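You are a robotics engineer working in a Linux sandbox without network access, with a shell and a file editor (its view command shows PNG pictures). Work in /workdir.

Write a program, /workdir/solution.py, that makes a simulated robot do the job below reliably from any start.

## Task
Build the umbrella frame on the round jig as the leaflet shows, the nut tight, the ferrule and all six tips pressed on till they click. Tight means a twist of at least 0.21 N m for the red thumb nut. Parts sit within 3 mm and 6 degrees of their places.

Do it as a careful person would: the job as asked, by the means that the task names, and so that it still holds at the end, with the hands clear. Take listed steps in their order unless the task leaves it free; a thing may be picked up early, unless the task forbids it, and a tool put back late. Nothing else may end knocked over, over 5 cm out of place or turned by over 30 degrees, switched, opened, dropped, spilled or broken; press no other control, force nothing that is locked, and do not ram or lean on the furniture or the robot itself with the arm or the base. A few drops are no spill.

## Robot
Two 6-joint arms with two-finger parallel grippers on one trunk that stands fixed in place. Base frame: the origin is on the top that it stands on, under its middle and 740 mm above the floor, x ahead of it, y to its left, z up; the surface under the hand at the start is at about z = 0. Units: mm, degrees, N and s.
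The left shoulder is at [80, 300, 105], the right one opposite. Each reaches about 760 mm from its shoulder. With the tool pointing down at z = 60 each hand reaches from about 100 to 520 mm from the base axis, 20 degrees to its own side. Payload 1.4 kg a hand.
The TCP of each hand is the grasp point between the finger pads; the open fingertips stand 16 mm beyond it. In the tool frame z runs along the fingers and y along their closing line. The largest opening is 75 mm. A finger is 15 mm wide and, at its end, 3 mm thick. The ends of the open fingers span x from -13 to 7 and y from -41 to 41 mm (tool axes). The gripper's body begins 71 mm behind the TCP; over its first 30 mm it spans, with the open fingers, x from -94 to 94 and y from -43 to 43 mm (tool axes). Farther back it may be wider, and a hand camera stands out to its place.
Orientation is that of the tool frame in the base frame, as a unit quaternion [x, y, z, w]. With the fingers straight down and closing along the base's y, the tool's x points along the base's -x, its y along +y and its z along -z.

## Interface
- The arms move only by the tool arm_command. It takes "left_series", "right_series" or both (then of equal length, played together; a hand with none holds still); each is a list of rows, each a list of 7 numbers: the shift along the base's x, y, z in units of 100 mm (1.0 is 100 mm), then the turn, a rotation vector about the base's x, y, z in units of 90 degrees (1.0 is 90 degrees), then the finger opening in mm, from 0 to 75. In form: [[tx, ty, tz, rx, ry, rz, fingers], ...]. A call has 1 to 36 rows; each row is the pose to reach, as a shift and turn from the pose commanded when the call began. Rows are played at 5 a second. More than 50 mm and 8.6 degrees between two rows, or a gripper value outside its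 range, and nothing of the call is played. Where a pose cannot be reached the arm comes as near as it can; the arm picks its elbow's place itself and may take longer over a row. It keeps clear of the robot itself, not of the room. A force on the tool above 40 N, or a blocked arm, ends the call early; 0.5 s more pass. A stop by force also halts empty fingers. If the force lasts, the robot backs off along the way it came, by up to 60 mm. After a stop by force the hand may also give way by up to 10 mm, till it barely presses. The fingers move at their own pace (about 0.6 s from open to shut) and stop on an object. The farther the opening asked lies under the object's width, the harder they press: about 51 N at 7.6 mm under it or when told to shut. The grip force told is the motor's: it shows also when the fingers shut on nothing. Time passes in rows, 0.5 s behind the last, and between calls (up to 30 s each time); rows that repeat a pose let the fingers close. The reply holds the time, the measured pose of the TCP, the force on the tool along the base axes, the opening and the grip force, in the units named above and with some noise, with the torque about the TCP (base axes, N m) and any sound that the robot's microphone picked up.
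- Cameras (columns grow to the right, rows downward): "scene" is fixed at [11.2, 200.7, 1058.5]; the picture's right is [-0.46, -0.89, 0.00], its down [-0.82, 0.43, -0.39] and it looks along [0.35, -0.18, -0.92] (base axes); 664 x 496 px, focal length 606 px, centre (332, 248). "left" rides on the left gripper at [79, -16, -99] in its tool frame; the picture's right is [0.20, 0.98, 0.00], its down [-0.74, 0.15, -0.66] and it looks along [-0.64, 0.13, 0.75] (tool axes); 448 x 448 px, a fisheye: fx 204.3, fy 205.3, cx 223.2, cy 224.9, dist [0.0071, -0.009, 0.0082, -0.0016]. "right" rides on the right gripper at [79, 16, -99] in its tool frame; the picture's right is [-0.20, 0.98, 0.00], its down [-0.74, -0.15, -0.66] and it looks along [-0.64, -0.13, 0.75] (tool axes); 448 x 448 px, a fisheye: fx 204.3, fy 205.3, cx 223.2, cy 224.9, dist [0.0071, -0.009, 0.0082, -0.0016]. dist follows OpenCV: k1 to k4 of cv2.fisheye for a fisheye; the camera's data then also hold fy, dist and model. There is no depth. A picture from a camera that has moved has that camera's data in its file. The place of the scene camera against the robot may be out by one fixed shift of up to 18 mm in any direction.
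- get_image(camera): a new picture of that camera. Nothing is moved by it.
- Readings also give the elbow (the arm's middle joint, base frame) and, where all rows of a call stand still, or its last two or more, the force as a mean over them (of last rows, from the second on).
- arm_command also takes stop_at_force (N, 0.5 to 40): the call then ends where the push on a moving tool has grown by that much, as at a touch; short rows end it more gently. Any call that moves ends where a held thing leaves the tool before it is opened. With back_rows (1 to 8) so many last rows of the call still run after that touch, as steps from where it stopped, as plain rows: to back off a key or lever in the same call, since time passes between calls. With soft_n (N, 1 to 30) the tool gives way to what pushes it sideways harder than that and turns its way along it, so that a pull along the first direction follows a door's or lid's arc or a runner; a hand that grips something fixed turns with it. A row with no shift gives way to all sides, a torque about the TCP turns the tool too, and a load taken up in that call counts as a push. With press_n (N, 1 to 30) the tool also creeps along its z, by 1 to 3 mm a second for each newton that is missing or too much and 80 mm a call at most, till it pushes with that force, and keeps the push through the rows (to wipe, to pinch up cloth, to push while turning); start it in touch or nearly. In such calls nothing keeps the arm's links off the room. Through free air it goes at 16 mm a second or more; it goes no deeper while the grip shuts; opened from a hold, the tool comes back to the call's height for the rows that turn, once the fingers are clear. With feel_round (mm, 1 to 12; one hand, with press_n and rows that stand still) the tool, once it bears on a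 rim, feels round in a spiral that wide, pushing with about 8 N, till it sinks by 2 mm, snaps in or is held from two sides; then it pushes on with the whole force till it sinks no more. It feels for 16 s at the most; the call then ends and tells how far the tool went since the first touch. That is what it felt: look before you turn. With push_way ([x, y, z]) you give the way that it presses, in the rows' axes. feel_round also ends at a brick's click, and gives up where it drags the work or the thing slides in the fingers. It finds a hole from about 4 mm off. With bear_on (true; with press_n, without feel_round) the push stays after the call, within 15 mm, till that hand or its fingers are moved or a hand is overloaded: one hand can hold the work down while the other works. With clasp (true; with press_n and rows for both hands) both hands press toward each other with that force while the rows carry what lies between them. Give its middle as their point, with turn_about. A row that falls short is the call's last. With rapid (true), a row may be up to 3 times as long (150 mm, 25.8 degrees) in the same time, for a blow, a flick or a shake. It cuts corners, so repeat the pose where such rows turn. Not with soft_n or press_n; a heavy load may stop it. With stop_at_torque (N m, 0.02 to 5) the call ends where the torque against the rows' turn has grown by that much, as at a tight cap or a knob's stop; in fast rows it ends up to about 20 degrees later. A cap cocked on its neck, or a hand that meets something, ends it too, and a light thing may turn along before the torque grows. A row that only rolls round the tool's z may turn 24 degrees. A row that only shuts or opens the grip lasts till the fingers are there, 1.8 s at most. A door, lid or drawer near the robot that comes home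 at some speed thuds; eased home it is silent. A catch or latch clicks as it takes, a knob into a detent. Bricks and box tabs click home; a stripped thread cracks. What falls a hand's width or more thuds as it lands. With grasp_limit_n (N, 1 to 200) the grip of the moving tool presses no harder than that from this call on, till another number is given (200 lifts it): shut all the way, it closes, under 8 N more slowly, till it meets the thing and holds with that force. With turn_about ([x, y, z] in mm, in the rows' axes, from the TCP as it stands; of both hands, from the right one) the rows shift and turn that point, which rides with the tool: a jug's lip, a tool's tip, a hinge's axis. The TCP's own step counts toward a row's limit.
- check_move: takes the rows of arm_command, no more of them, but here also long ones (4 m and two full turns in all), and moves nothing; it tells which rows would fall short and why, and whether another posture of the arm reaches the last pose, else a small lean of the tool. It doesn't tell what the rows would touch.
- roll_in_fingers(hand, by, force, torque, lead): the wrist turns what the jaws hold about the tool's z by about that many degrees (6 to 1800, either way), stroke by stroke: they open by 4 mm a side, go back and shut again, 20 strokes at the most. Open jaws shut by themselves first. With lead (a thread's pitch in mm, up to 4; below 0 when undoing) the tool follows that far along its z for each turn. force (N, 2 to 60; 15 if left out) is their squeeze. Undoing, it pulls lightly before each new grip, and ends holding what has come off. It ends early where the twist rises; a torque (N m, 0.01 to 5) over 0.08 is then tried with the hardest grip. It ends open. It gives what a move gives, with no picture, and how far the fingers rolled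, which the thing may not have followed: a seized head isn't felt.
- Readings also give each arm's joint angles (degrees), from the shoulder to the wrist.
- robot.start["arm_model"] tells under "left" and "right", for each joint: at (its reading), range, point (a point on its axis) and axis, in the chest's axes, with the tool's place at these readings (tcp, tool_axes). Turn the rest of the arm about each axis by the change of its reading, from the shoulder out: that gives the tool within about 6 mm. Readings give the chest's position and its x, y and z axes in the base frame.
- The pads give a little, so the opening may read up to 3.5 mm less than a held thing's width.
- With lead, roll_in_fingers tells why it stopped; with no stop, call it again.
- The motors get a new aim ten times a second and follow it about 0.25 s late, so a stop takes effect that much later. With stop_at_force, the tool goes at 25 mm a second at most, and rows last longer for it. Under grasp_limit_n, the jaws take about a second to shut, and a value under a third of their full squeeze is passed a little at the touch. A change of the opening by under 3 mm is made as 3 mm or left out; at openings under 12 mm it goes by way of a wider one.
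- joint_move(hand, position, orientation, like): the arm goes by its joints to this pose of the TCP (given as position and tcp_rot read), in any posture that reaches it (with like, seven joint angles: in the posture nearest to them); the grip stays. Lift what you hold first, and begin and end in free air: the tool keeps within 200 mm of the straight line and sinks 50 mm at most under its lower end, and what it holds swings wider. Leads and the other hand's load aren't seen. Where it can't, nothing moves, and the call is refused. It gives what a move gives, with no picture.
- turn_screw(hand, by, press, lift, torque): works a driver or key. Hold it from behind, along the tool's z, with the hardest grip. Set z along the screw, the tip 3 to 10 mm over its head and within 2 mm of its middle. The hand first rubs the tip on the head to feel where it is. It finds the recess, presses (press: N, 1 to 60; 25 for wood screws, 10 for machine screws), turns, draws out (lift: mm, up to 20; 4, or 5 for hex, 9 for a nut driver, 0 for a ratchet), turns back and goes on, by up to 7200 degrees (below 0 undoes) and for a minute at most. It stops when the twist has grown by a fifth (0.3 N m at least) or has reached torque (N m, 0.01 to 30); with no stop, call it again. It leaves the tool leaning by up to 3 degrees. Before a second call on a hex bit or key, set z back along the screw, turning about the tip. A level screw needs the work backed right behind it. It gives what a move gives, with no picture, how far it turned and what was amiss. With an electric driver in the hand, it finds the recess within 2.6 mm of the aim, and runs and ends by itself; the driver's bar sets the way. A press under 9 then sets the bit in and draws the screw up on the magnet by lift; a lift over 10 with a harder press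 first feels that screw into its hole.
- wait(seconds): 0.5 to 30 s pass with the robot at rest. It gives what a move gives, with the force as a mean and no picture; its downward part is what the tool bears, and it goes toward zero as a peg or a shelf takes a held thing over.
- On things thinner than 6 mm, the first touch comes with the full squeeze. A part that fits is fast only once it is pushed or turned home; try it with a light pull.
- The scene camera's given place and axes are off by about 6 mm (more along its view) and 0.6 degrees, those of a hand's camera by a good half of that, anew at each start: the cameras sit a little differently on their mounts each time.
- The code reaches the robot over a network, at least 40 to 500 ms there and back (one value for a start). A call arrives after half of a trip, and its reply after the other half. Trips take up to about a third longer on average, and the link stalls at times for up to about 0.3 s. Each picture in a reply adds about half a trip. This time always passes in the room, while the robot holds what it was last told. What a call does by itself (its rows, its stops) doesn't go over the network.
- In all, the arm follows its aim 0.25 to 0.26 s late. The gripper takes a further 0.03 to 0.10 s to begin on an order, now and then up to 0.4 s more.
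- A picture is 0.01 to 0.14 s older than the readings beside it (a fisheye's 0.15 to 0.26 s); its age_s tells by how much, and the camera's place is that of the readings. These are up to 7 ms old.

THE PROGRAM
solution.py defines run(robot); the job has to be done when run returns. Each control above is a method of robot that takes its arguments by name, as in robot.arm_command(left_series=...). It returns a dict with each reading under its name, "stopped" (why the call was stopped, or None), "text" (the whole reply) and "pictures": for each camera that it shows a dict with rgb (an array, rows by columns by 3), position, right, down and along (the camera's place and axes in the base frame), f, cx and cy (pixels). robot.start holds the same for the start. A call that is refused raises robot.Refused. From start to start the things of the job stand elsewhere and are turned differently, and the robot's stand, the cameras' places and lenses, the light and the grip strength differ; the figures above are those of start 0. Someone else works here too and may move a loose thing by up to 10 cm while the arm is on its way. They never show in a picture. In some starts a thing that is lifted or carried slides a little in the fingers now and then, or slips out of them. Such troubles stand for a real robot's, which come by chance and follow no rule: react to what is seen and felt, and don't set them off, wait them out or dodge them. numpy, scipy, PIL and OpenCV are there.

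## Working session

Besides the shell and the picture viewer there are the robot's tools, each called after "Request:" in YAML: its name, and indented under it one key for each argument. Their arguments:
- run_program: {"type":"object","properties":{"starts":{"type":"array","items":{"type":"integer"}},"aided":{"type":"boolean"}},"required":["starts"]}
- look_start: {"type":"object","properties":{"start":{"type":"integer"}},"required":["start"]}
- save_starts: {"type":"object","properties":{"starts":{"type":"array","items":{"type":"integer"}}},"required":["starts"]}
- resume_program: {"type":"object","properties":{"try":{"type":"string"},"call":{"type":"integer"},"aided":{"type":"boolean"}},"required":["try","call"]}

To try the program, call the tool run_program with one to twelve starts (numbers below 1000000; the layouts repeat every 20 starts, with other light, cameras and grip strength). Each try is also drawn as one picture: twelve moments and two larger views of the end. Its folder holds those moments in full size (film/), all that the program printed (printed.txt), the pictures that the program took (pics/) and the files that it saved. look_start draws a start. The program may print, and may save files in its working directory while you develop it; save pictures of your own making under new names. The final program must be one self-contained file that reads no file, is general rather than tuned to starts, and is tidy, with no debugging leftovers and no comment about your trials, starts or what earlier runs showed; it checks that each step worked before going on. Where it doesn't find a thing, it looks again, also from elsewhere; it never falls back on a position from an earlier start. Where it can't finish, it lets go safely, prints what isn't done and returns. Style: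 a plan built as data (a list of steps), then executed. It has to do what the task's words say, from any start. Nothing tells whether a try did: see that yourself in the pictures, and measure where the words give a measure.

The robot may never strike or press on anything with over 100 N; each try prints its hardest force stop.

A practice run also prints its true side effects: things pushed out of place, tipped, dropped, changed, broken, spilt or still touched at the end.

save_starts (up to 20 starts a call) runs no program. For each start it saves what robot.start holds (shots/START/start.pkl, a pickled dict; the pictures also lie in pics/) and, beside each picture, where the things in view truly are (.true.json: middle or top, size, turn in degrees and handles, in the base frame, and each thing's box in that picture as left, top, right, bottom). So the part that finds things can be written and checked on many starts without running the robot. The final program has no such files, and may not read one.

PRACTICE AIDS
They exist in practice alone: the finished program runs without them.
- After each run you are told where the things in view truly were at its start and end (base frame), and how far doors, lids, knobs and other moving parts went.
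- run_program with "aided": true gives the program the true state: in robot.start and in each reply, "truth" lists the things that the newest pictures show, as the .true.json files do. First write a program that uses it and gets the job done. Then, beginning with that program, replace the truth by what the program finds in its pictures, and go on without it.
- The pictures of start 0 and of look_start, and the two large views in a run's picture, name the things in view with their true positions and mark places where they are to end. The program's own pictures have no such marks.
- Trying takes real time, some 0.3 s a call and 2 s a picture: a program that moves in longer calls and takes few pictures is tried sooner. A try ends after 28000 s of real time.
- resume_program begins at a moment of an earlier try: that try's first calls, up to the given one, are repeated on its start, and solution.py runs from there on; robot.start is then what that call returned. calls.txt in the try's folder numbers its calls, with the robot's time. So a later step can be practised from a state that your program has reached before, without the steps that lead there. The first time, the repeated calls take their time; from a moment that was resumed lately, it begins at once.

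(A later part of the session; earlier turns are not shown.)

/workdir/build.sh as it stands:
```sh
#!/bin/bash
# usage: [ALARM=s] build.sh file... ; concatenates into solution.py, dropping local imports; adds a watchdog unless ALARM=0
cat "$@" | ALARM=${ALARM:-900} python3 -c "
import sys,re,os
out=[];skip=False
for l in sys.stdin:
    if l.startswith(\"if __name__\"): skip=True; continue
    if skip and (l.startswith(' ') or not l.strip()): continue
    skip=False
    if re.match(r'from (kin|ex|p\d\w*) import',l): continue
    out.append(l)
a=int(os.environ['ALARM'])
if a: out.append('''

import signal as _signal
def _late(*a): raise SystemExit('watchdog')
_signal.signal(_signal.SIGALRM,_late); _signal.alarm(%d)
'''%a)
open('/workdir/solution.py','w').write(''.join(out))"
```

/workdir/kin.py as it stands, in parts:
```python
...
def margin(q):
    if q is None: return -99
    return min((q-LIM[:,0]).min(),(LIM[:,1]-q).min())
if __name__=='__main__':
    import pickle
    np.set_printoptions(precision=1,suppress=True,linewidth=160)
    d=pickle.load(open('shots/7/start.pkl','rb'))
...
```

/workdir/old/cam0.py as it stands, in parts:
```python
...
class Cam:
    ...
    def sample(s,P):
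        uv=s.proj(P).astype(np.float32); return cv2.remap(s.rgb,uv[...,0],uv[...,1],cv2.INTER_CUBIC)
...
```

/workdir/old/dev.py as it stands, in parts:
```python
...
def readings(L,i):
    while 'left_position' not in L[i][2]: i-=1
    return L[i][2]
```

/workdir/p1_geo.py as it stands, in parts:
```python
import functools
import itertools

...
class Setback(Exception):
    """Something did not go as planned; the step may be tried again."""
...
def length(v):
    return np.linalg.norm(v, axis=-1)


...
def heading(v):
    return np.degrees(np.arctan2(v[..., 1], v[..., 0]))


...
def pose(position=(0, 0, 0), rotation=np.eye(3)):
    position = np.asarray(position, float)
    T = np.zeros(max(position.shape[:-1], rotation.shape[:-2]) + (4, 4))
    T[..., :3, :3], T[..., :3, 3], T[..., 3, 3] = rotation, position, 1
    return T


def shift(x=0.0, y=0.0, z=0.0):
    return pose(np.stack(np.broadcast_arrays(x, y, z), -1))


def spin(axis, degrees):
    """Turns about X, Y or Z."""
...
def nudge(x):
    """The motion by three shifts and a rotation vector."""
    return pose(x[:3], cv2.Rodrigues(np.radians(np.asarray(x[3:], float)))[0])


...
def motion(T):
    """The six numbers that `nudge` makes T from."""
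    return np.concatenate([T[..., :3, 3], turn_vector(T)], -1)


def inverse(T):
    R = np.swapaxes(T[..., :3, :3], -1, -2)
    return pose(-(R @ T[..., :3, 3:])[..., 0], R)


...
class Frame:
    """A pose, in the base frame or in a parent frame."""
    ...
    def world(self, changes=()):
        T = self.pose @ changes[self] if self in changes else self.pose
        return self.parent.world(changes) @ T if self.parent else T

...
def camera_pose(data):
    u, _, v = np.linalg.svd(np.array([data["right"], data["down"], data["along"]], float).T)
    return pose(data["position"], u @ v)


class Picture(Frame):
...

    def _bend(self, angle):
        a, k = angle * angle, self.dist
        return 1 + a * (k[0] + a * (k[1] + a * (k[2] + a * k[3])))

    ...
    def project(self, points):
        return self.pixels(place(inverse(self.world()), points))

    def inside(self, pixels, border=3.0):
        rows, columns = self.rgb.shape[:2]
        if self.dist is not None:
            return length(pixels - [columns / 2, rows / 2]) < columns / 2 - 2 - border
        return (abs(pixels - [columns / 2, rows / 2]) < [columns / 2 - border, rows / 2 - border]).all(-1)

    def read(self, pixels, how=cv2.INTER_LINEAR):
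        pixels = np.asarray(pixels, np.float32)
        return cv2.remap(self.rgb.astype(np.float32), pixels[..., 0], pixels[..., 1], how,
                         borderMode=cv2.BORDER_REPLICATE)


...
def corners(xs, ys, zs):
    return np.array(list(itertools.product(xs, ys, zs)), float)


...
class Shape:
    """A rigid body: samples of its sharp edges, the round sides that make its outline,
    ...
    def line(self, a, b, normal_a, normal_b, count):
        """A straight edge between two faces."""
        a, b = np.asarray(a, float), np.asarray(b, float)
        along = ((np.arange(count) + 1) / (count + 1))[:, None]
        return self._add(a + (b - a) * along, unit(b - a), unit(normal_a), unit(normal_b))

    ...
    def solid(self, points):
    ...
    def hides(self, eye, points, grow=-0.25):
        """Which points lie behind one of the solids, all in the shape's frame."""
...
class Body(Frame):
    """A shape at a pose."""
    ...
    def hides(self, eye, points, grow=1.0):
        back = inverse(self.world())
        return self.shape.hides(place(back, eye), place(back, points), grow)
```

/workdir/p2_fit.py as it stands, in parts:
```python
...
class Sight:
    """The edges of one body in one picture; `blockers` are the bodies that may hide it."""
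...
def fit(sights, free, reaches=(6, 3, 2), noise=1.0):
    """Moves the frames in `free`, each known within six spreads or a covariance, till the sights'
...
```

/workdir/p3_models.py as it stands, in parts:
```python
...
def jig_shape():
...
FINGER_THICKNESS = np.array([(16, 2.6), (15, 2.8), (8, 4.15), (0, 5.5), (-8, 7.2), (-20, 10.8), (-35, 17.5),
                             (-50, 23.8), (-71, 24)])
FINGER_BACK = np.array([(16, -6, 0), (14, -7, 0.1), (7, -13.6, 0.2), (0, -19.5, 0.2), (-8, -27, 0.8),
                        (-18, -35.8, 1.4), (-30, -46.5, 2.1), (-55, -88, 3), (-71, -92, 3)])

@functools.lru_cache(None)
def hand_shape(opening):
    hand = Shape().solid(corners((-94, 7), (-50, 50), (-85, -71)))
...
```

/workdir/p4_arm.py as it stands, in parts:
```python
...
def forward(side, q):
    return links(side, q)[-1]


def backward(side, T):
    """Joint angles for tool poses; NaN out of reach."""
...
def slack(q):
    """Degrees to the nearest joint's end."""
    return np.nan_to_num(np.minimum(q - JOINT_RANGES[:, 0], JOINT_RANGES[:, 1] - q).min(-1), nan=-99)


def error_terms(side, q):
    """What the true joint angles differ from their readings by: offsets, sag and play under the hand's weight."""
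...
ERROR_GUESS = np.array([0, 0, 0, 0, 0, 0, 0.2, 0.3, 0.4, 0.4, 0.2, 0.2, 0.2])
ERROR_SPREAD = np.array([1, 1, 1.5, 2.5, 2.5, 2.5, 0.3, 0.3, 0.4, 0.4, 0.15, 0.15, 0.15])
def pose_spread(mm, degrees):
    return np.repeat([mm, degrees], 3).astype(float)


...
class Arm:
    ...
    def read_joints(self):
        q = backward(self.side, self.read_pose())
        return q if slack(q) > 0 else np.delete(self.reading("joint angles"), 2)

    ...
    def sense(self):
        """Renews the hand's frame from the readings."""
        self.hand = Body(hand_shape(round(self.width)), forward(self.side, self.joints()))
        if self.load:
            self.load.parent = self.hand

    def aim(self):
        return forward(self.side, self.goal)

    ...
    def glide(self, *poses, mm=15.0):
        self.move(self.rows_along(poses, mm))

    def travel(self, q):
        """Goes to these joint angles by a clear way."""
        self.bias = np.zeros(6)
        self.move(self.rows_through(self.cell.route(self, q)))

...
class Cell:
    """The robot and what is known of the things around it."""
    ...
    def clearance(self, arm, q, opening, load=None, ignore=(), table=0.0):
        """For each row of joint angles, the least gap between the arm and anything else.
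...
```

View /workdir/v/a.png

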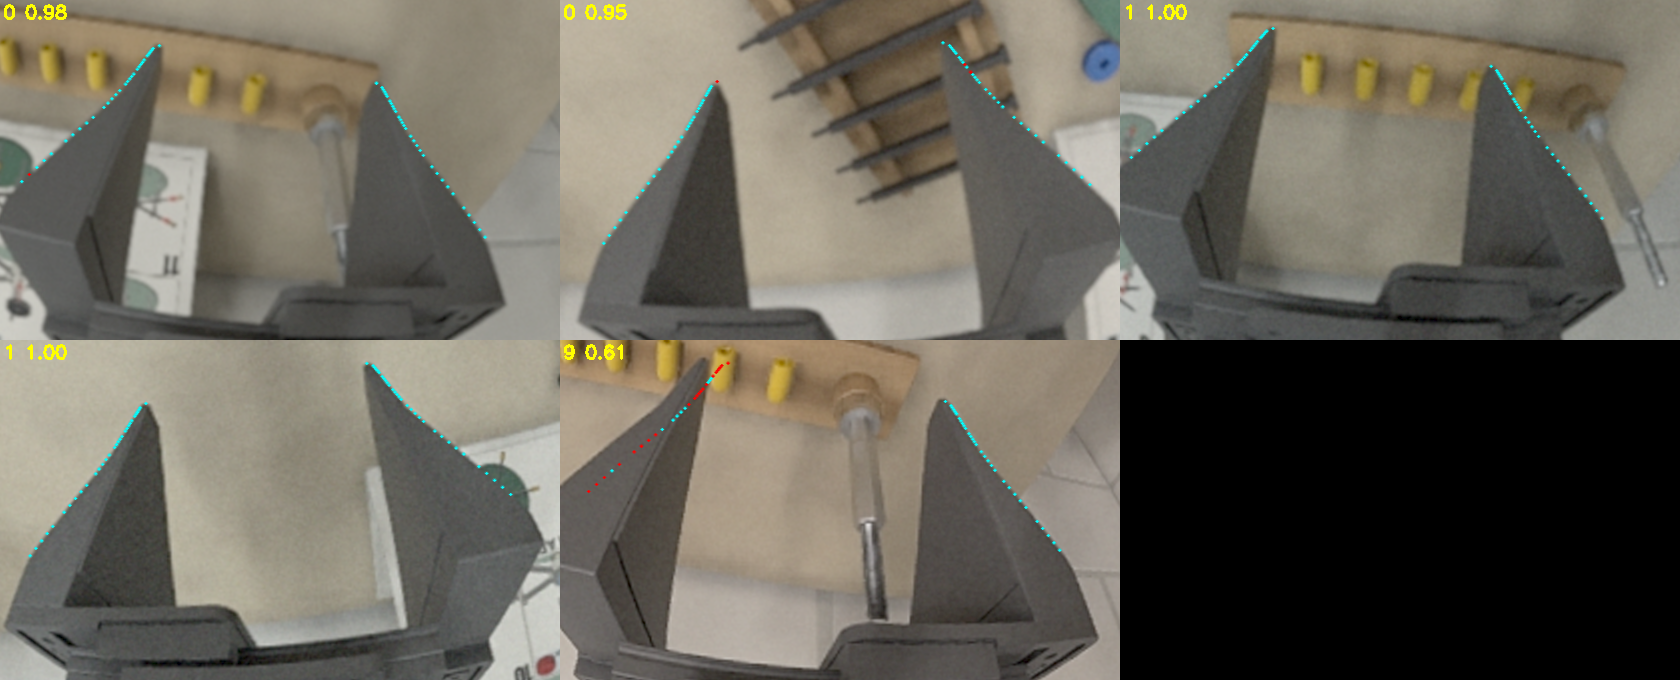

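```bash
cd /workdir; python3 - <<'E'
s=open('p3_models.py').read()
a=s.index('@functools.lru_cache(None)\ndef hand_shape'); b=s.index('@functools.lru_cache(None)\ndef hand_balls')
s=s[:a]+'''def finger_edges(opening, s):
    """A finger's outer front, back and inner front edges."""
    return (np.array([(6, s * (opening / 2 + y), z) for z, y in FINGER_THICKNESS]),
            np.array([(x, s * (opening / 2 + y), z) for z, x, y in FINGER_BACK]),
            np.array([(6, s * opening / 2, z) for z, _ in FINGER_THICKNESS]))


@functools.lru_cache(None)
def hand_shape(opening):
    hand = Shape().solid(corners((-94, 7), (-50, 50), (-85, -69)))
    for s, part in itertools.product((1, -1), (slice(0, 4), slice(3, 6), slice(5, 7), slice(6, 9))):
        hand.solid(np.concatenate([edge[part] for edge in finger_edges(opening, s)]))
    return hand


def finger_outlines(opening):
    outlines = Shape()
    for s in (1, -1):
        front, back, inner = finger_edges(opening, s)
        for a, b in zip(front[1:7], front[2:8]):
            outlines.line(a, b, X, s * Y, 5)
        for a, b in zip(back[1:6], back[2:7]):
            outlines.line(a, b, -s * Y, -X, 4)
        outlines.line(inner[0], front[0], X, Z, 2)
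    return outlines


'''+s[b:]
open('p3_models.py','w').write(s)
E
cat > p5_see.py <<'E'
from p4_arm import *


# ---------------------------------------------------------------- views of the table from above

class Chart:
    """A grid of places on the table."""

    def __init__(self, low, high, step):
        self.step = step
        self.places = np.stack(np.meshgrid(*(np.arange(a, b, step) for a, b in zip(low, high)), indexing="ij"), -1)

    def points(self, height):
        return np.concatenate([self.places, np.full(self.places.shape[:2] + (1,), float(height))], -1)

    def view(self, picture, height, blockers=()):
        """The picture's colours on a level plane, and how well it shows each place there."""
        points, eye = self.points(height), picture.world()[:3, 3]
        pixels, far = picture.project(points), length(points - eye)
        steep = (eye[2] - height) / far
        seen = picture.inside(pixels, 1) & (steep > 0.35)
        for body in [picture.parent, *blockers]:
            seen[seen] = ~body.hides(eye, points[seen], 1.5)
        return picture.read(pixels), seen * (steep * 200 / np.maximum(far, 150)) ** 2


TABLE = Chart((-20, -570), (720, 570), 3.0)


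def find_jig(picture, shape, yaws):
    """The jig as one picture shows it, with the share of its edges that were found."""
    rgb, weight = TABLE.view(picture, 9)
    green = ((rgb[..., 1] > 1.12 * rgb[..., 0]) & (rgb[..., 1] > 0.9 * rgb[..., 2]) & (rgb[..., 1] > 20)) - 0.4
    radius = length(np.stack(np.meshgrid(*[np.arange(-135, 136, TABLE.step)] * 2), -1))
    score = cv2.filter2D(green * (weight > 0), -1, (radius < 118) * 1.0 - (radius > 118) * (radius < 135),
                         borderType=cv2.BORDER_CONSTANT)
    centre = TABLE.places[np.unravel_index(score.argmax(), score.shape)]
    tries = []
    for yaw in yaws:
        jig = Body(shape, shift(*centre) @ spin(Z, yaw))
        sight = Sight(picture, jig, [picture.parent])
        fit([sight], {jig: pose_spread(8, 3)}, (9, 6, 3, 2))
        tries.append((sight.match, jig))
    return max(tries, key=lambda entry: entry[0])


def viewpoint(cell, arm, target, distance, elevation=75.0, turn=None, lean=0.0):
    """Joint angles that show the target from about that distance and elevation, and their cost.
    `turn` is the camera's heading against the arm's, and `lean` tilts the hand sideways."""
    turns, tilts, above, scale = (a.ravel() for a in np.meshgrid(
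        np.arange(-110, 111, 10.0), np.arange(-30, 61, 7.5), (8, 18, 28, 38), (0.8, 0.9, 1, 1.15, 1.3, 1.5)))
    tools = spin(Z, heading(target - arm.shoulder) + turns) @ spin(Y, -tilts) @ spin(X, lean) @ spin(Y, 180)
    rays = (tools @ arm.mount @ spin(X, above))[:, :3, 2]
    tools[:, :3, 3] = target - rays * (distance * scale)[:, None] - (tools @ arm.mount)[:, :3, 3]
    q = backward(arm.side, tools)
    cost = (((np.degrees(np.arcsin(-rays[:, 2])) - elevation) / 15) ** 2 + ((scale - 1) / 0.2) ** 2
            + ((above - 25) / 15) ** 2 + (length(q - arm.goal) / 120 if turn is None else ((turns - turn) / 15) ** 2))
    order = np.flatnonzero(slack(q) > 5)
    order = order[np.argsort(cost[order])]
    for batch in np.array_split(order, len(order) // 60 + 1)[:30] if len(order) else ():
        clear = batch[cell.clearance(arm, q[batch], arm.opening) > 18]
        if len(clear):
            return q[clear[0]], cost[clear[0]]
    return None, np.inf


# ---------------------------------------------------------------- calibration

def find_mount(arm, pictures):
    """Where the camera sits on the hand, from the outlines of the open fingers."""
    tries = []
    for start in [(0, 0, 0), (0, 5, 0), (0, -5, 0), (4, 0, 3), (-4, 0, -3)]:
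        mount, fingers = Frame(shift(*start) @ arm.mount), Body(finger_outlines(75), np.eye(4))
        sights = [Sight(picture.copy(np.eye(4), mount), fingers) for picture in pictures]
        fit(sights, {mount: pose_spread(4, 0.3)}, (10, 6, 3, 2))
        tries.append((np.mean([sight.match for sight in sights]), mount.pose))
    match, mount = max(tries, key=lambda entry: entry[0])
    if match < 0.6:
        raise Setback(f"the {arm.name} camera does not show the fingers")
    return mount


def calibrate(cell, jig, samples):
    """Fits the arms' errors and the jig's place to samples (arm, read joints, the jig in the camera's frame)."""
    data = []
    for arm in cell.arms:
        own = [sample for sample in samples if sample[0] is arm]
        if own:
            q, seen = (np.array([sample[k] for sample in own]) for k in (1, 2))
            data.append((arm, q, error_terms(arm.side, q), inverse(seen)))
    count = len(ERROR_GUESS)

    def residuals(x):
        out, T = [], jig.pose @ shift(x[0], x[1]) @ spin(Z, x[2])
        for y, (arm, q, terms, cameras) in zip(x[3:].reshape(-1, count + 6), data):
            tools = forward(arm.side, q + terms @ (ERROR_GUESS + y[:count] * ERROR_SPREAD))
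            misses = motion(inverse(T @ cameras) @ tools @ arm.fitted_mount @ nudge(y[count:] * MOUNT_SPREAD))
            out.append((misses / pose_spread(0.7, 0.15)).ravel())
        return np.concatenate(out + [x[3:] * 0.7])

    result = least_squares(residuals, np.zeros(3 + len(data) * (count + 6)), loss="soft_l1", f_scale=2, max_nfev=25)
    x = result.x
    jig.pose = jig.pose @ shift(x[0], x[1]) @ spin(Z, x[2])
    for y, (arm, *_) in zip(x[3:].reshape(-1, count + 6), data):
        errors = ERROR_GUESS + y[:count] * ERROR_SPREAD
        arm.goal = arm.goal + error_terms(arm.side, arm.goal) @ (errors - arm.errors)
        arm.errors, arm.mount = errors, arm.fitted_mount @ nudge(y[count:] * MOUNT_SPREAD)
        arm.sense()
    return result


MOUNT_SPREAD = pose_spread(0.4, 0.25)


def rise(cell, arm):
    """Lifts the hand straight off the things around it, tilting it as far as the arm needs."""
    start = arm.aim()
    for tilt in range(10, 50, 2):
        top = shift(z=200 - start[2, 3]) @ start @ spin(Y, -tilt)
        if slack(backward(arm.side, top)) > 8:
            return arm.glide(top, mm=20)
    raise Setback(f"the {arm.name} arm cannot rise")


def park(arm):
    arm.travel(np.array([-15, -15, 85, 80, 90, 0.0]))


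JIG_VIEWS = [(0, 50, 0, 340), (-60, 55, 0, 300), (-25, 40, 20, 310), (25, 70, -20, 290), (65, 55, 0, 300), (0, 35, 0, 320)]


def survey(cell):
    unknown = Body(Shape().solid(corners((100, 800), (-800, 800), (0, 150)))
                   .solid(corners((490, 800), (-400, 300), (0, 150)).tolist() + corners((560, 800), (-400, 300), (320,)).tolist()), np.eye(4))
    for arm in cell.arms:
        rise(cell, arm)
    cell.bodies.append(unknown)
    for arm in cell.arms:
        park(arm)
    jig, samples, shots = Body(jig_shape(), shift(350, -40)), [], []
    for arm in cell.right, cell.left:
        for turn, elevation, lean, distance in JIG_VIEWS:
            q, _ = viewpoint(cell, arm, jig.pose[:3, 3], distance, elevation, turn, lean)
            arm.travel(q)
            picture = arm.picture()
            shots.append((arm, arm.read_joints(), picture))
            yaw = heading(jig.pose[:, 0])
            match, seen = find_jig(picture, jig.shape, yaw + np.array([-4, 0, 4]) if samples else np.arange(0, 60, 5))
            print(arm.name, q.round(), 'jig', round(match, 2), motion(seen.pose).round(1))
            if match > 0.6:
                if not samples:
                    jig.pose = shift(*seen.pose[:2, 3]) @ spin(Z, heading(seen.pose[:, 0]))
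                samples.append((arm, arm.read_joints(), inverse(picture.world()) @ seen.pose))
        arm.fitted_mount = find_mount(arm, [p for a, _, p in shots if a is arm])
        r = calibrate(cell, jig, samples)
        print(arm.errors.round(2), motion(arm.mount @ inverse(arm.fitted_mount)).round(2), r.fun[:6 * len(samples)].reshape(-1, 6).std(0).round(2), motion(jig.pose).round(1))
        for x, y in [(130, 100), (250, 380), (480, 380), (560, 230), (300, 170)]:
            q, cost = viewpoint(cell, arm, np.array([x, -arm.side * y, 0.0]), 280)
            print(x, y, None if q is None else q.round(), cost)
            if q is not None:
                arm.travel(q)
                shots.append((arm, arm.read_joints(), arm.picture()))
        park(arm)
    for arm, q, picture in shots:
        picture.pose, picture.parent.pose = arm.mount, forward(arm.side, q + error_terms(arm.side, q) @ arm.errors)
    return jig, samples, shots
E
python3 - <<'E'
s=open('/workdir/p1_geo.py').read()
s=s.replace('''    def _bend(self, angle):''','''    def copy(self, pose, parent):
        twin = copy.copy(self)
        twin.pose, twin.parent = pose, parent
        return twin

    def _bend(self, angle):''').replace('import functools\n','import copy\nimport functools\n')
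open('/workdir/p1_geo.py','w').write(s)
E
cat > t2.py <<'E'
import pickle,time
def run(robot):
    cv2.setNumThreads(1); t=time.time(); c=time.process_time()
    np.set_printoptions(suppress=True,linewidth=170)
    cell=Cell(robot); jig,samples,shots=survey(cell)
    pickle.dump(dict(jig=jig.pose,pics=[dict(arm=a.name,q=q,rgb=p.rgb,f=p.focal[0],fy=p.focal[1],cx=p.centre[0],cy=p.centre[1],dist=p.dist,mount=p.pose,tool=p.parent.pose) for a,q,p in shots]),open('survey.pkl','wb'))
    print('real',time.time()-t,'cpu',time.process_time()-c,'clock',cell.readings['clock'])
E
cat > sim.py <<'E'
"""Offline stand-in that replays one fixed picture, to shake out coding errors."""
from dev import *
class Dry(Fake):
    def __init__(s,n):
        super().__init__(n); s.r=dict(s.start); s.T={h:pose(s.r[h+'_position'],Rotation.from_quat(s.r[h+'_tcp_rot']).as_matrix()) for h in('left','right')}
    def arm_command(s,**k):
        for h in s.T:
            if h+'_series' in k:
                rows=np.array(k[h+'_series']); P=np.array([pose(s.T[h][:3,3]+r[:3]*100,Rotation.from_rotvec(r[3:6]*90,degrees=True).as_matrix()@s.T[h][:3,:3]) for r in rows])
                m=motion(inverse(np.r_[[s.T[h]],P[:-1]])@P); assert length(m[:,:3]).max()<50 and length(m[:,3:]).max()<8.6 and len(rows)<=36
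                s.T[h]=P[-1]; s.r[h+'_position']=P[-1][:3,3]; s.r[h+'_tcp_rot']=Rotation.from_matrix(P[-1][:3,:3]).as_quat(); s.r[h+'_grip_width']=rows[-1,6]
        s.r['stopped']=None; return dict(s.r)
    def get_image(s,camera): return {'pictures':{camera:s.start['pictures'][camera]}}
E
export OMP_NUM_THREADS=1; timeout 200 python3 - <<'E'
from sim import *
from p5_see import *
t=time.time(); c=Cell(Dry(9))
survey(c); print(time.time()-t)
E
```

```text
Traceback (most recent call last):
  File "<stdin>", line 4, in <module>
  File "/workdir/p5_see.py", line 144, in survey
    arm.travel(q)
    ~~~~~~~~~~^^^
  File "/workdir/p4_arm.py", line 170, in travel
    self.move(self.rows_through(self.cell.route(self, q)))
                                ~~~~~~~~~~~~~~~^^^^^^^^^
  File "/workdir/p4_arm.py", line 254, in route
    ends = self.clearance(arm, np.array([start, goal]), arm.opening, load)
                               ~~~~~~~~^^^^^^^^^^^^^^^
ValueError: setting an array element with a sequence. The requested array has an inhomogeneous shape after 1 dimensions. The detected shape was (2,) + inhomogeneous part.
```

```bash
cd /workdir; export OMP_NUM_THREADS=1; sed -i 's/            arm.travel(q)\n            picture/X/' p5_see.py; python3 - <<'E'
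s=open('/workdir/p5_see.py').read()
s=s.replace('''            arm.travel(q)
            picture = arm.picture()''','''            if q is None:
                print('no view', turn)
                continue
            arm.travel(q)
            picture = arm.picture()''')
open('/workdir/p5_see.py','w').write(s)
E
timeout 200 python3 - <<'E'
from sim import *
from p5_see import *
import p5_see
t=time.time(); c=Cell(Dry(9))
f=p5_see.find_jig
p5_see.find_jig=lambda p,s,y:(0.9,Body(s,shift(350,-40)@spin(Z,30)))
survey(c); print(time.time()-t)
t=time.time(); print(f(c.right.picture(),jig_shape(),[0,10,20]),time.time()-t)
E
```

```text
no view 0
no view -60
right [ -4. -49. 124.  63.  51. -20.] jig 0.9 [350. -40.   0.   0.   0.  30.]
right [ 32. -54. 129.  51.  77. -24.] jig 0.9 [350. -40.   0.   0.   0.  30.]
no view 65
no view 0
[-0.   -0.02  0.04  0.01 -0.07  0.05  0.2   0.33  0.44  0.39  0.2   0.2   0.21] [ 0.06  0.05  0.06 -0.01  0.04 -0.01] [0.01 0.04 0.06 0.03 0.1  0.05] [350.1 -40.9   0.    0.    0.   29.9]
130 100 None inf
250 380 None inf
480 380 [-21. -63. 132.  51.  81.  -5.] 17.740368526706252
560 230 None inf
300 170 None inf
left [ 38. -61. 129.  52.  80.  -6.] jig 0.9 [350. -40.   0.   0.   0.  30.]
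left [  6. -49. 128.  64.  51. -39.] jig 0.9 [350. -40.   0.   0.   0.  30.]
left [ -8. -56. 125.  73.  37. -56.] jig 0.9 [350. -40.   0.   0.   0.  30.]
no view 25
left [ 36. -62. 128.  54.  79.  -7.] jig 0.9 [350. -40.   0.   0.   0.  30.]
left [ 24. -63. 123.  63.  68. -13.] jig 0.9 [350. -40.   0.   0.   0.  30.]
[ 0.63 -0.36  1.53 -1.14 -0.   -0.7   0.15  0.21  0.85  0.61  0.2   0.22  0.18] [ 1.15 -0.03 -1.37  0.71 -0.2  -0.67] [1.14 0.99 0.39 0.43 0.12 0.24] [353.8 -48.4   0.    0.    0.   29.2]
130 100 None inf
250 380 [ -3. -51. 115.  83. 108.  25.] 4.7696714747193445
480 380 None inf
560 230 None inf
300 170 [ 18. -54. 124.  66.  83.  -7.] 6.57630203500582
8.003492593765259
(0.1915716218828533, <p1_geo.Body object at 0x7f89d282ed50>) 0.14180588722229004
```

```bash
cd /workdir; export OMP_NUM_THREADS=1; python3 - <<'E'
s=open('/workdir/p5_see.py').read()
a=s.index('    unknown = Body('); b=s.index('    for arm in cell.arms:\n        rise')
s=s[:a]+'''    unknown = Shape().solid(corners((-20, 800), (-800, 800), (0, 45))).solid(corners((180, 520), (-280, 200), (0, 125)))
    unknown.solid(corners((320, 520), (170, 520), (0, 155)))
    unknown.solid(np.r_[corners((460, 800), (-400, 300), (0,)), corners((590, 800), (-400, 300), (320,))])
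    unknown = Body(unknown, np.eye(4))
'''+s[b:]
open('/workdir/p5_see.py','w').write(s)
E
timeout 200 python3 - <<'E'
from sim import *
from p5_see import *
import p5_see
t=time.time(); c=Cell(Dry(9))
f=p5_see.find_jig
p5_see.find_jig=lambda p,s,y:(0.9,Body(s,shift(350,-40)@spin(Z,30)))
survey(c); print(time.time()-t)
E
```

```text
right [ 42. -15. 102.  63.  90.  -0.] jig 0.9 [350. -40.   0.   0.   0.  30.]
right [ 61.  14.  77.  82. 119.  78.] jig 0.9 [350. -40.   0.   0.   0.  30.]
right [ 26.  -8. 103.  59.  76.  14.] jig 0.9 [350. -40.   0.   0.   0.  30.]
right [ 59.  24.  66.  82. 110.  -3.] jig 0.9 [350. -40.   0.   0.   0.  30.]
right [ 31.  17.  76.  83.  76. -70.] jig 0.9 [350. -40.   0.   0.   0.  30.]
right [ 41. -25. 118.  50.  90.  -1.] jig 0.9 [350. -40.   0.   0.   0.  30.]
[-0.   -0.01  0.19 -0.09 -0.01  0.17  0.19  0.26  0.39  0.39  0.2   0.2   0.19] [ 0.12  0.66  0.33 -0.18  0.11 -0.13] [0.08 0.09 0.06 0.03 0.03 0.05] [349.9 -40.1   0.    0.    0.   30. ]
130 100 [ 70. -11. 102.  81.  90.  -1.] 0.5714659113046787
250 380 [-23. -12. 103.  81.  89. -10.] 0.9503005621259599
480 380 [-41.  32.  77.  77.  60.  79.] 1.2124328591975084
560 230 [12. 32. 45. 82. 99. 23.] 3.216551495560584
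300 170 [27.  2. 90. 80. 92. 18.] 0.6479713833992997
left [49. -2. 91. 61. 90. -0.] jig 0.9 [350. -40.   0.   0.   0.  30.]
left [ 34.  22.  68.  77.  63. -62.] jig 0.9 [350. -40.   0.   0.   0.  30.]
left [ 64.  -3. 102.  50. 107.  -5.] jig 0.9 [350. -40.   0.   0.   0.  30.]
left [32. 31. 53. 77. 74. 12.] jig 0.9 [350. -40.   0.   0.   0.  30.]
left [ 72.  25.  67.  82. 127.  81.] jig 0.9 [350. -40.   0.   0.   0.  30.]
left [ 49. -12. 110.  45.  90.  -0.] jig 0.9 [350. -40.   0.   0.   0.  30.]
[ 0.07 -0.1   0.65 -0.5  -0.01  0.09  0.19  0.25  0.55  0.46  0.2   0.19  0.15] [ 7.73 -2.5  -6.48  0.54 -0.11  0.02] [0.6  0.33 0.48 0.08 0.07 0.07] [350.4 -40.8   0.    0.    0.   29.9]
130 100 [ 70. -11. 103.  81.  90.  -1.] 0.5214396655623809
250 380 [-23. -12. 103.  81.  89. -10.] 0.9477137961100759
480 380 [-13.  24.  52.  82.  89.  -2.] 2.334510107879846
560 230 [ 8. 29. 51. 78. 90. -0.] 2.620079908743588
300 170 [26.  1. 91. 82. 95. 47.] 0.7582894000269026
1.6483166217803955
```

```bash
cd /workdir; ALARM=600 ./build.sh p1_geo.py p2_fit.py p3_models.py p4_arm.py p5_see.py t2.py; python3 -c "import solution"
```

```text
(no output)
```

Request:
run_program:
  starts: [9,5,11,16]

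```text
start 9: the program ran to its end; ended at 81 s after 50 calls; force stops 0; side effects: none; picture: runs/009_start9/film.png
truly, at the start (base frame, mm): umbrella shaft middle [450.0, 328.0, 81.0], turned -90.0 degrees; black runner middle [168.0, -178.0, 16.0], turned 56.0 degrees; cream spacer middle [281.0, 242.0, 10.0], turned 117.0 degrees; white crown middle [151.0, 38.0, 8.0], turned 75.0 degrees; black rib middle [159.0, -440.0, 20.0], turned 106.0 degrees; black rib middle [196.0, -432.0, 20.0], turned 106.0 degrees; black rib middle [233.0, -425.0, 20.0], turned 106.0 degrees; black rib middle [268.0, -409.0, 20.0], turned 106.0 degrees; black rib middle [306.0, -402.0, 20.0], turned 106.0 degrees; black rib middle [343.0, -394.0, 20.0], turned 106.0 degrees; black cover middle [349.0, 229.0, 4.0], turned -129.0 degrees; blue washer middle [226.0, 167.0, 4.0], turned -110.0 degrees; yellow tip middle [451.0, 283.0, 16.0], turned -90.0 degrees; yellow tip middle [451.0, 250.0, 16.0], turned -90.0 degrees; yellow tip middle [451.0, 217.0, 16.0], turned -90.0 degrees; yellow tip middle [451.0, 184.0, 16.0], turned -90.0 degrees
truly, at the end (base frame, mm): umbrella shaft middle [450.0, 328.0, 81.0], turned -90.0 degrees; black runner middle [168.0, -178.0, 16.0], turned 56.0 degrees; cream spacer middle [281.0, 242.0, 10.0], turned 117.0 degrees; white crown middle [151.0, 38.0, 8.0], turned 75.0 degrees; black rib middle [159.0, -440.0, 20.0], turned 106.0 degrees; black rib middle [196.0, -432.0, 20.0], turned 106.0 degrees; black rib middle [233.0, -425.0, 20.0], turned 106.0 degrees; black rib middle [268.0, -409.0, 20.0], turned 106.0 degrees; black rib middle [306.0, -402.0, 20.0], turned 106.0 degrees; black rib middle [343.0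, -394.0, 20.0], turned 106.0 degrees; black cover middle [349.0, 229.0, 4.0], turned -129.0 degrees; blue washer middle [226.0, 167.0, 4.0], turned -110.0 degrees; yellow tip middle [451.0, 283.0, 16.0], turned -90.0 degrees; yellow tip middle [451.0, 250.0, 16.0], turned -90.0 degrees; yellow tip middle [451.0, 217.0, 16.0], turned -90.0 degrees; yellow tip middle [451.0, 184.0, 16.0], turned -90.0 degrees
right [ 42. -15. 102.  63.  90.  -0.] jig 0.44 [ 288.1 -129.1   -7.6   -0.4    0.5   24.9]
right [ 61.  14.  77.  82. 119.  78.] jig 0.94 [ 314.2 -122.    -2.2   -2.1    2.7   30. ]
right [  9. -18. 109.  68.  68.  -6.] jig 0.8 [ 295.6 -106.7  -16.3    0.6    4.3   29.3]
right [ 57.   6.  88.  79. 110.   2.] jig 0.93 [ 310.1 -123.6   -4.7   -2.5    3.3   29.7]
right [ 21.  -1.  96.  81.  76. -74.] jig 0.94 [ 297.3 -116.3  -11.7   -1.5    4.9   29.5]
right [ 34. -43. 125.  60.  89.  -1.] jig 0.41 [ 291.1 -119.2   -7.4   -0.4   -0.8   28. ]
[-0.   -0.24 -1.57 -2.74 -0.4   1.01  0.88  0.09  0.5   0.15  0.2  -0.06  0.28] [-0.55  0.15 -0.04  0.66 -0.19 -0.59] [1.48 1.16 0.4  1.55 0.32 1.47] [327.5 -98.9   0.    0.    0.   29.1]
130 100 [ 71. -11. 102.  81.  90.  -0.] 0.674474776222723
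250 380 [-22. -12. 103.  81.  89.  -9.] 0.9725873705602093
480 380 [-40.  32.  76.  78.  60.  79.] 1.2124488536150357
560 230 [13. 32. 45. 82. 99. 23.] 3.284261105364458
300 170 [27.  2. 91. 81. 94. 28.] 0.668308417436124
left [56.  5. 84. 61. 90. -0.] jig 0.95 [299.2 -85.1  -8.3   1.7   0.4  27.3]
left [ 42.  31.  55.  80.  63. -61.] jig 0.94 [307.5 -81.8  -5.1   1.    0.8  27.4]
left [ 64.  -0.  99.  46.  98. -19.] jig 0.96 [304.3 -82.6  -8.8   2.1   0.3  27.5]
left [42. 23. 60. 77. 75. 16.] jig 0.97 [296.5 -89.2  -2.7   0.7   0.8  27.7]
left [ 69.  33.  52.  82. 126.  69.] jig 0.83 [298.9 -91.5  -4.7   2.3   0.7  27. ]
left [ 56.  -5. 104.  44.  90.  -0.] jig 0.95 [301.  -85.  -10.7   1.8   0.1  27.6]
[-1.02 -1.12  0.1  -1.36  0.5   2.11  0.44  0.41  0.79  0.21  0.2   0.1   0.22] [ 0.5  -0.27 -0.82 -0.01 -0.14  0.06] [1.07 1.94 0.42 1.01 1.29 1.03] [322.4 -93.3   0.    0.    0.   30.6]
130 100 [ 71. -12. 103.  82.  90.   0.] 0.5337860587225917
250 380 [-23. -13. 104.  82.  90.   0.] 0.9555601627205507
480 380 [-12.  22.  63.  72.  89.  -1.] 1.7062532884615698
560 230 [ 8. 26. 54. 77. 90.  0.] 2.6504126419716587
300 170 [28.  1. 91. 82. 94. 29.] 0.649209341415504
real 43.80947756767273 cpu 4.141674045 clock 80.7

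start 5: the program ran to its end; ended at 86 s after 50 calls; force stops 0; side effects: none; picture: runs/009_start5/film.png
truly, at the start (base frame, mm): umbrella shaft middle [455.0, 350.0, 81.0], turned -93.0 degrees; black runner middle [181.0, -78.0, 16.0], turned -119.0 degrees; cream spacer middle [230.0, 142.0, 10.0], turned 14.0 degrees; white crown middle [337.0, 315.0, 8.0], turned -171.0 degrees; black rib middle [282.0, -259.0, 20.0], turned 64.0 degrees; black rib middle [315.0, -278.0, 20.0], turned 64.0 degrees; black rib middle [348.0, -298.0, 20.0], turned 64.0 degrees; black rib middle [385.0, -309.0, 20.0], turned 64.0 degrees; black rib middle [418.0, -328.0, 20.0], turned 64.0 degrees; black rib middle [451.0, -347.0, 20.0], turned 64.0 degrees; black cover middle [298.0, 155.0, 4.0], turned -118.0 degrees; blue washer middle [526.0, 259.0, 4.0], turned -25.0 degrees; yellow tip middle [454.0, 305.0, 16.0], turned -93.0 degrees; yellow tip middle [452.0, 272.0, 16.0], turned -93.0 degrees; yellow tip middle [450.0, 240.0, 16.0], turned -93.0 degrees; yellow tip middle [448.0, 207.0, 16.0], turned -93.0 degrees
truly, at the end (base frame, mm): umbrella shaft middle [455.0, 350.0, 81.0], turned -93.0 degrees; black runner middle [181.0, -78.0, 16.0], turned -119.0 degrees; cream spacer middle [230.0, 142.0, 10.0], turned 14.0 degrees; white crown middle [337.0, 315.0, 8.0], turned -171.0 degrees; black rib middle [282.0, -259.0, 20.0], turned 64.0 degrees; black rib middle [315.0, -278.0, 20.0], turned 64.0 degrees; black rib middle [348.0, -298.0, 20.0], turned 64.0 degrees; black rib middle [385.0, -309.0, 20.0], turned 64.0 degrees; black rib middle [418.0, -328.0, 20.0], turned 64.0 degrees; black rib middle [451.0, -347.0, 20.0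], turned 64.0 degrees; black cover middle [298.0, 155.0, 4.0], turned -118.0 degrees; blue washer middle [526.0, 259.0, 4.0], turned -25.0 degrees; yellow tip middle [454.0, 305.0, 16.0], turned -93.0 degrees; yellow tip middle [452.0, 272.0, 16.0], turned -93.0 degrees; yellow tip middle [450.0, 240.0, 16.0], turned -93.0 degrees; yellow tip middle [448.0, 207.0, 16.0], turned -93.0 degrees
right [ 42. -15. 102.  63.  90.  -0.] jig 0.92 [353.5 -45.1  -8.7   2.4   1.7  28.7]
right [ 60.  14.  77.  82. 119.  77.] jig 0.95 [353.1 -49.  -10.6   2.3   1.3  28.3]
right [22. -3. 98. 63. 70.  1.] jig 0.94 [356.1 -45.5  -5.7   2.2   1.5  28.3]
right [ 58.  24.  66.  82. 110.  -3.] jig 0.93 [352.5 -49.2 -10.6   2.3   1.7  28.1]
right [ 30.  16.  76.  83.  76. -70.] jig 0.95 [355.7 -48.2  -6.3   1.7   1.9  27.7]
right [ 40. -25. 118.  50.  90.  -0.] jig 0.93 [353.9 -45.1  -8.    2.4   1.9  29. ]
[ 0.   -0.49 -0.59 -0.04  1.98 -1.55  0.46  0.35  0.31 -0.    0.2  -0.11  0.25] [ 0.18  0.14 -0.65  0.11 -0.11 -0.11] [0.69 1.57 0.49 0.67 0.91 0.49] [364.6 -54.8   0.    0.    0.   29.4]
130 100 [ 70. -10. 103.  80.  90.  -1.] 0.5595491246774978
250 380 [-23. -12. 104.  81.  89. -10.] 0.9418853179719084
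480 380 [-40.  31.  78.  77.  60.  79.] 1.217336350786586
560 230 [10. 30. 49. 78. 95. 11.] 3.212469830429049
300 170 [27.  3. 91. 79. 91.  9.] 0.6048488325685808
left [49.  2. 87. 61. 90. -0.] jig 0.92 [355.1 -43.9  -7.1   1.3   1.1  31.3]
left [ 35.  27.  60.  79.  63. -61.] jig 0.9 [350.3 -37.6  -7.6   2.5   1.5  31. ]
left [ 63.   1.  98.  49. 107.  -6.] jig 0.93 [356.5 -43.5  -6.5   0.8   1.1  31.4]
left [32. 37. 43. 81. 74. 13.] jig 0.93 [354.2 -48.3  -3.7   1.8   1.4  31.4]
left [ 63.  29.  58.  80. 126.  70.] jig 0.93 [365.2 -50.4   1.3   0.   -0.   30.7]
left [ 49.  -8. 106.  44.  90.  -0.] jig 0.94 [356.  -44.3  -8.8   1.2   1.6  31.5]
[ 0.23  0.46 -0.84 -1.07 -0.9  -1.47  0.03  0.47  0.44  0.23  0.2   0.    0.11] [-0.5  -0.71 -1.14 -0.13 -0.34  0.36] [0.5  2.35 0.51 0.8  1.07 0.74] [363.9 -53.1   0.    0.    0.   29.5]
130 100 [ 71. -11. 102.  81.  90.   1.] 0.5523127559310986
250 380 [-22. -12. 103.  81.  89.  -9.] 0.9621746976329337
480 380 [-12.  24.  60.  73.  90.  -1.] 1.7437394420041255
560 230 [ 9. 29. 51. 78. 90.  1.] 2.6843864493657534
300 170 [27.  2. 90. 82. 95. 38.] 0.7131907491762159
real 44.993897914886475 cpu 3.9585273040000004 clock 85.7

start 11: the program crashed; ended at 4 s after 2 calls; force stops 0; side effects: none; picture: runs/009_start11/film.png
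truly, at the start (base frame, mm): umbrella shaft middle [361.0, 350.0, 81.0], turned -85.0 degrees; black runner middle [463.0, -9.0, 16.0], turned -24.0 degrees; cream spacer middle [386.0, 51.0, 10.0], turned 24.0 degrees; white crown middle [462.0, 110.0, 8.0], turned -2.0 degrees; black rib middle [283.0, -338.0, 20.0], turned 85.0 degrees; black rib middle [321.0, -344.0, 20.0], turned 85.0 degrees; black rib middle [359.0, -351.0, 20.0], turned 85.0 degrees; black rib middle [397.0, -348.0, 20.0], turned 85.0 degrees; black rib middle [434.0, -354.0, 20.0], turned 85.0 degrees; black rib middle [472.0, -361.0, 20.0], turned 85.0 degrees; black cover middle [139.0, -137.0, 4.0], turned 157.0 degrees; blue washer middle [286.0, 203.0, 4.0], turned -28.0 degrees; yellow tip middle [366.0, 305.0, 16.0], turned -85.0 degrees; yellow tip middle [369.0, 272.0, 16.0], turned -85.0 degrees; yellow tip middle [372.0, 239.0, 16.0], turned -85.0 degrees; yellow tip middle [374.0, 206.0, 16.0], turned -85.0 degrees
truly, at the end (base frame, mm): umbrella shaft middle [361.0, 350.0, 81.0], turned -85.0 degrees; black runner middle [463.0, -9.0, 16.0], turned -24.0 degrees; cream spacer middle [386.0, 51.0, 10.0], turned 24.0 degrees; white crown middle [462.0, 110.0, 8.0], turned -2.0 degrees; black rib middle [283.0, -338.0, 20.0], turned 85.0 degrees; black rib middle [321.0, -344.0, 20.0], turned 85.0 degrees; black rib middle [359.0, -351.0, 20.0], turned 85.0 degrees; black rib middle [397.0, -348.0, 20.0], turned 85.0 degrees; black rib middle [434.0, -354.0, 20.0], turned 85.0 degrees; black rib middle [472.0, -361.0, 20.0], turned 85.0 degrees; black cover middle [139.0, -137.0, 4.0], turned 157.0 degrees; blue washer middle [286.0, 203.0, 4.0], turned -28.0 degrees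; yellow tip middle [366.0, 305.0, 16.0], turned -85.0 degrees; yellow tip middle [369.0, 272.0, 16.0], turned -85.0 degrees; yellow tip middle [372.0, 239.0, 16.0], turned -85.0 degrees; yellow tip middle [374.0, 206.0, 16.0], turned -85.0 degrees
Traceback (most recent call last):
  File "solution.py", line 969, in run
    cell=Cell(robot); jig,samples,shots=survey(cell)
                                        ~~~~~~^^^^^^
  File "solution.py", line 934, in survey
    park(arm)
    ~~~~^^^^^
  File "solution.py", line 919, in park
    arm.travel(np.array([-15, -15, 85, 80, 90, 0.0]))
    ~~~~~~~~~~^^^^^^^^^^^^^^^^^^^^^^^^^^^^^^^^^^^^^^^
  File "solution.py", line 682, in travel
    self.move(self.rows_through(self.cell.route(self, q)))
                                ~~~~~~~~~~~~~~~^^^^^^^^^
  File "solution.py", line 789, in route
    raise Setback(f"no clear way for the {arm.name} arm")
<run_path>.Setback: no clear way for the left arm

start 16: the program ran to its end; ended at 98 s after 50 calls; force stops 0; side effects: none; picture: runs/009_start16/film.png
truly, at the start (base frame, mm): umbrella shaft middle [421.0, 209.0, 81.0], turned -90.0 degrees; black runner middle [316.0, 175.0, 16.0], turned -92.0 degrees; cream spacer middle [213.0, 218.0, 10.0], turned -129.0 degrees; white crown middle [125.0, -31.0, 8.0], turned 11.0 degrees; black rib middle [162.0, -438.0, 20.0], turned 89.0 degrees; black rib middle [200.0, -442.0, 20.0], turned 89.0 degrees; black rib middle [238.0, -445.0, 20.0], turned 89.0 degrees; black rib middle [276.0, -440.0, 20.0], turned 89.0 degrees; black rib middle [314.0, -443.0, 20.0], turned 89.0 degrees; black rib middle [352.0, -447.0, 20.0], turned 89.0 degrees; black cover middle [572.0, 146.0, 4.0], turned 48.0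 degrees; blue washer middle [406.0, 344.0, 4.0], turned 45.0 degrees; yellow tip middle [423.0, 164.0, 16.0], turned -90.0 degrees; yellow tip middle [423.0, 131.0, 16.0], turned -90.0 degrees; yellow tip middle [423.0, 98.0, 16.0], turned -90.0 degrees; yellow tip middle [423.0, 65.0, 16.0], turned -90.0 degrees
truly, at the end (base frame, mm): umbrella shaft middle [421.0, 209.0, 81.0], turned -90.0 degrees; black runner middle [316.0, 175.0, 16.0], turned -92.0 degrees; cream spacer middle [213.0, 218.0, 10.0], turned -129.0 degrees; white crown middle [125.0, -31.0, 8.0], turned 11.0 degrees; black rib middle [162.0, -438.0, 20.0], turned 89.0 degrees; black rib middle [200.0, -442.0, 20.0], turned 89.0 degrees; black rib middle [238.0, -445.0, 20.0], turned 89.0 degrees; black rib middle [276.0, -440.0, 20.0], turned 89.0 degrees; black rib middle [314.0, -443.0, 20.0], turned 89.0 degrees; black rib middle [352.0, -447.0, 20.0], turned 89.0 degrees; black cover middle [572.0, 146.0, 4.0], turned 48.0 degrees; blue washer middle [406.0, 344.0, 4.0], turned 45.0 degrees; yellow tip middle [423.0, 164.0, 16.0], turned -90.0 degrees; yellow tip middle [423.0, 131.0, 16.0], turned -90.0 degrees; yellow tip middle [423.0, 98.0, 16.0], turned -90.0 degrees; yellow tip middle [423.0, 65.0, 16.0], turned -90.0 degrees
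right [ 42. -14. 102.  63.  90.  -0.] jig 0.46 [ 341.3 -183.2  -11.8   -0.2    0.7   33.6]
right [ 61.  15.  77.  82. 119.  77.] jig 0.95 [ 363.7 -173.7    2.2   -3.7    3.    30.4]
right [ -1. -14. 107.  66.  69.  -4.] jig 0.55 [ 340.3 -153.1  -11.6   -1.     0.5   28.6]
right [ 43.  10.  84.  79. 110.   1.] jig 0.94 [ 352.4 -172.8   -4.8   -3.2    4.1   30.2]
right [  9.   3.  92.  81.  76. -73.] jig 0.92 [ 340.5 -163.4  -12.1   -1.3    5.2   30.1]
right [ 22. -38. 124.  57.  90.  -0.] jig 0.45 [ 334.  -163.5   -9.    -2.6   -0.2   28.5]
[-0.   -0.15 -1.32 -3.62 -1.13 -0.61  0.46  0.25  0.42  0.23  0.19  0.02  0.23] [-0.38 -0.6  -0.5   0.18 -0.33  0.12] [0.26 0.71 0.67 0.38 0.4  0.42] [ 378.5 -146.6    0.     0.     0.    30.8]
130 100 [ 71. -11. 102.  81.  90.   0.] 0.7379790646126921
250 380 [-22. -12. 103.  82.  89.  -9.] 0.9698880180581666
480 380 [-40.  33.  75.  78.  60.  79.] 1.2126758999357032
560 230 [13. 32. 45. 82. 99. 23.] 3.278730103370282
300 170 [27.  2. 90. 81. 94. 29.] 0.6639537308695568
left [54. 21. 64. 65. 90. -0.] jig 0.95 [ 347.9 -134.8  -10.7    2.1    2.6   30.3]
left [ 37.  45.  36.  82.  56. -62.] jig 0.96 [ 353.1 -136.9   -4.1    1.5    2.7   30.6]
left [ 65.  19.  77.  52. 105.  -8.] jig 0.96 [ 351.  -134.5  -12.3    2.1    2.3   30.2]
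left [44. 27. 63. 56. 80. 17.] jig 0.95 [ 346.3 -139.4   -7.1    1.7    3.2   30.2]
left [ 71.  42.  42.  80. 124.  62.] jig 0.93 [ 352.2 -137.4   -9.4    2.     2.5   30.6]
left [54.  9. 89. 44. 90. -0.] jig 0.95 [ 349.8 -135.5  -13.     2.     2.7   30.2]
[-0.58  0.11 -0.31 -1.67  1.76 -0.66  0.07  0.15  0.45  0.37  0.19  0.07  0.22] [ 0.07 -0.31 -0.68 -0.04 -0.21  0.13] [0.54 1.86 0.6  0.53 0.45 0.61] [ 376.8 -142.4    0.     0.     0.    31.1]
130 100 [ 70. -12. 102.  82.  90.  -1.] 0.5990144688156431
250 380 [-23. -13. 103.  82.  89. -10.] 0.9683021848972605
480 380 [-13.  23.  62.  73.  89.  -2.] 1.7479633593067092
560 230 [ 8. 27. 53. 77. 90. -0.] 2.703369847298781
300 170 [27.  1. 91. 82. 95. 38.] 0.714871351743265
real 49.27868103981018 cpu 4.215156685 clock 97.8
```

```bash
cd /workdir; export OMP_NUM_THREADS=1; timeout 200 python3 - <<'E'
from sim import *
from p5_see import *
for n in range(20):
    c=Cell(Dry(n)); eye=camera_pose(c.readings['pictures']['scene'])[:3,3]
    print(n,eye.round(),[c.clearance(a,np.array([a.goal,[-15, -15, 85, 80, 90, 0.0],[0, -15, 85, 80, 90, 0.0]]),75).round() for a in c.arms])
E
```

```text
0 [  11.  201. 1058.] [array([20., 20., 20.]), array([20., 20., 20.])]
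1 [-252. -642.  403.] [array([20., 20., 20.]), array([20., 20., 20.])]
2 [-117. -667. 1175.] [array([20., 20., 20.]), array([20., 14., 20.])]
3 [ -88. -310. 1449.] [array([20., 20., 20.]), array([20., 20., 20.])]
4 [  89.   76. 1068.] [array([20., 20., 20.]), array([20., 20., 20.])]
5 [  -9.   22. 1020.] [array([20., 20., 20.]), array([20., 20., 20.])]
6 [  46. -117. 1074.] [array([20., 20., 20.]), array([20., 20., 20.])]
7 [  -3.  -27. 1062.] [array([20., 20., 20.]), array([20., 20., 20.])]
8 [-308.  572.  411.] [array([20., 20., 20.]), array([20., 20., 20.])]
9 [  63. -979.  436.] [array([20., 20., 20.]), array([20., 20., 20.])]
10 [ -69.   12. 1026.] [array([20., 20., 20.]), array([20., 20., 20.])]
11 [ 36. 637. 744.] [array([ 20., -53., -53.]), array([20., 20., 20.])]
12 [ -13. -132. 1042.] [array([20., 20., 20.]), array([20., 20., 20.])]
13 [  91.  -99. 1007.] [array([20., 20., 20.]), array([20., 20., 20.])]
14 [  31.  112. 1142.] [array([20., 20., 20.]), array([20., 20., 20.])]
15 [-425. -647.  432.] [array([20., 20., 20.]), array([20., 20., 20.])]
16 [  16.  -39. 1109.] [array([20., 20., 20.]), array([20., 20., 20.])]
17 [ -26.  125. 1012.] [array([20., 20., 20.]), array([20., 20., 20.])]
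18 [-293. -724.  954.] [array([20., 20., 20.]), array([20., 20., 20.])]
19 [  83.  -26. 1090.] [array([20., 20., 20.]), array([20., 20., 20.])]
```

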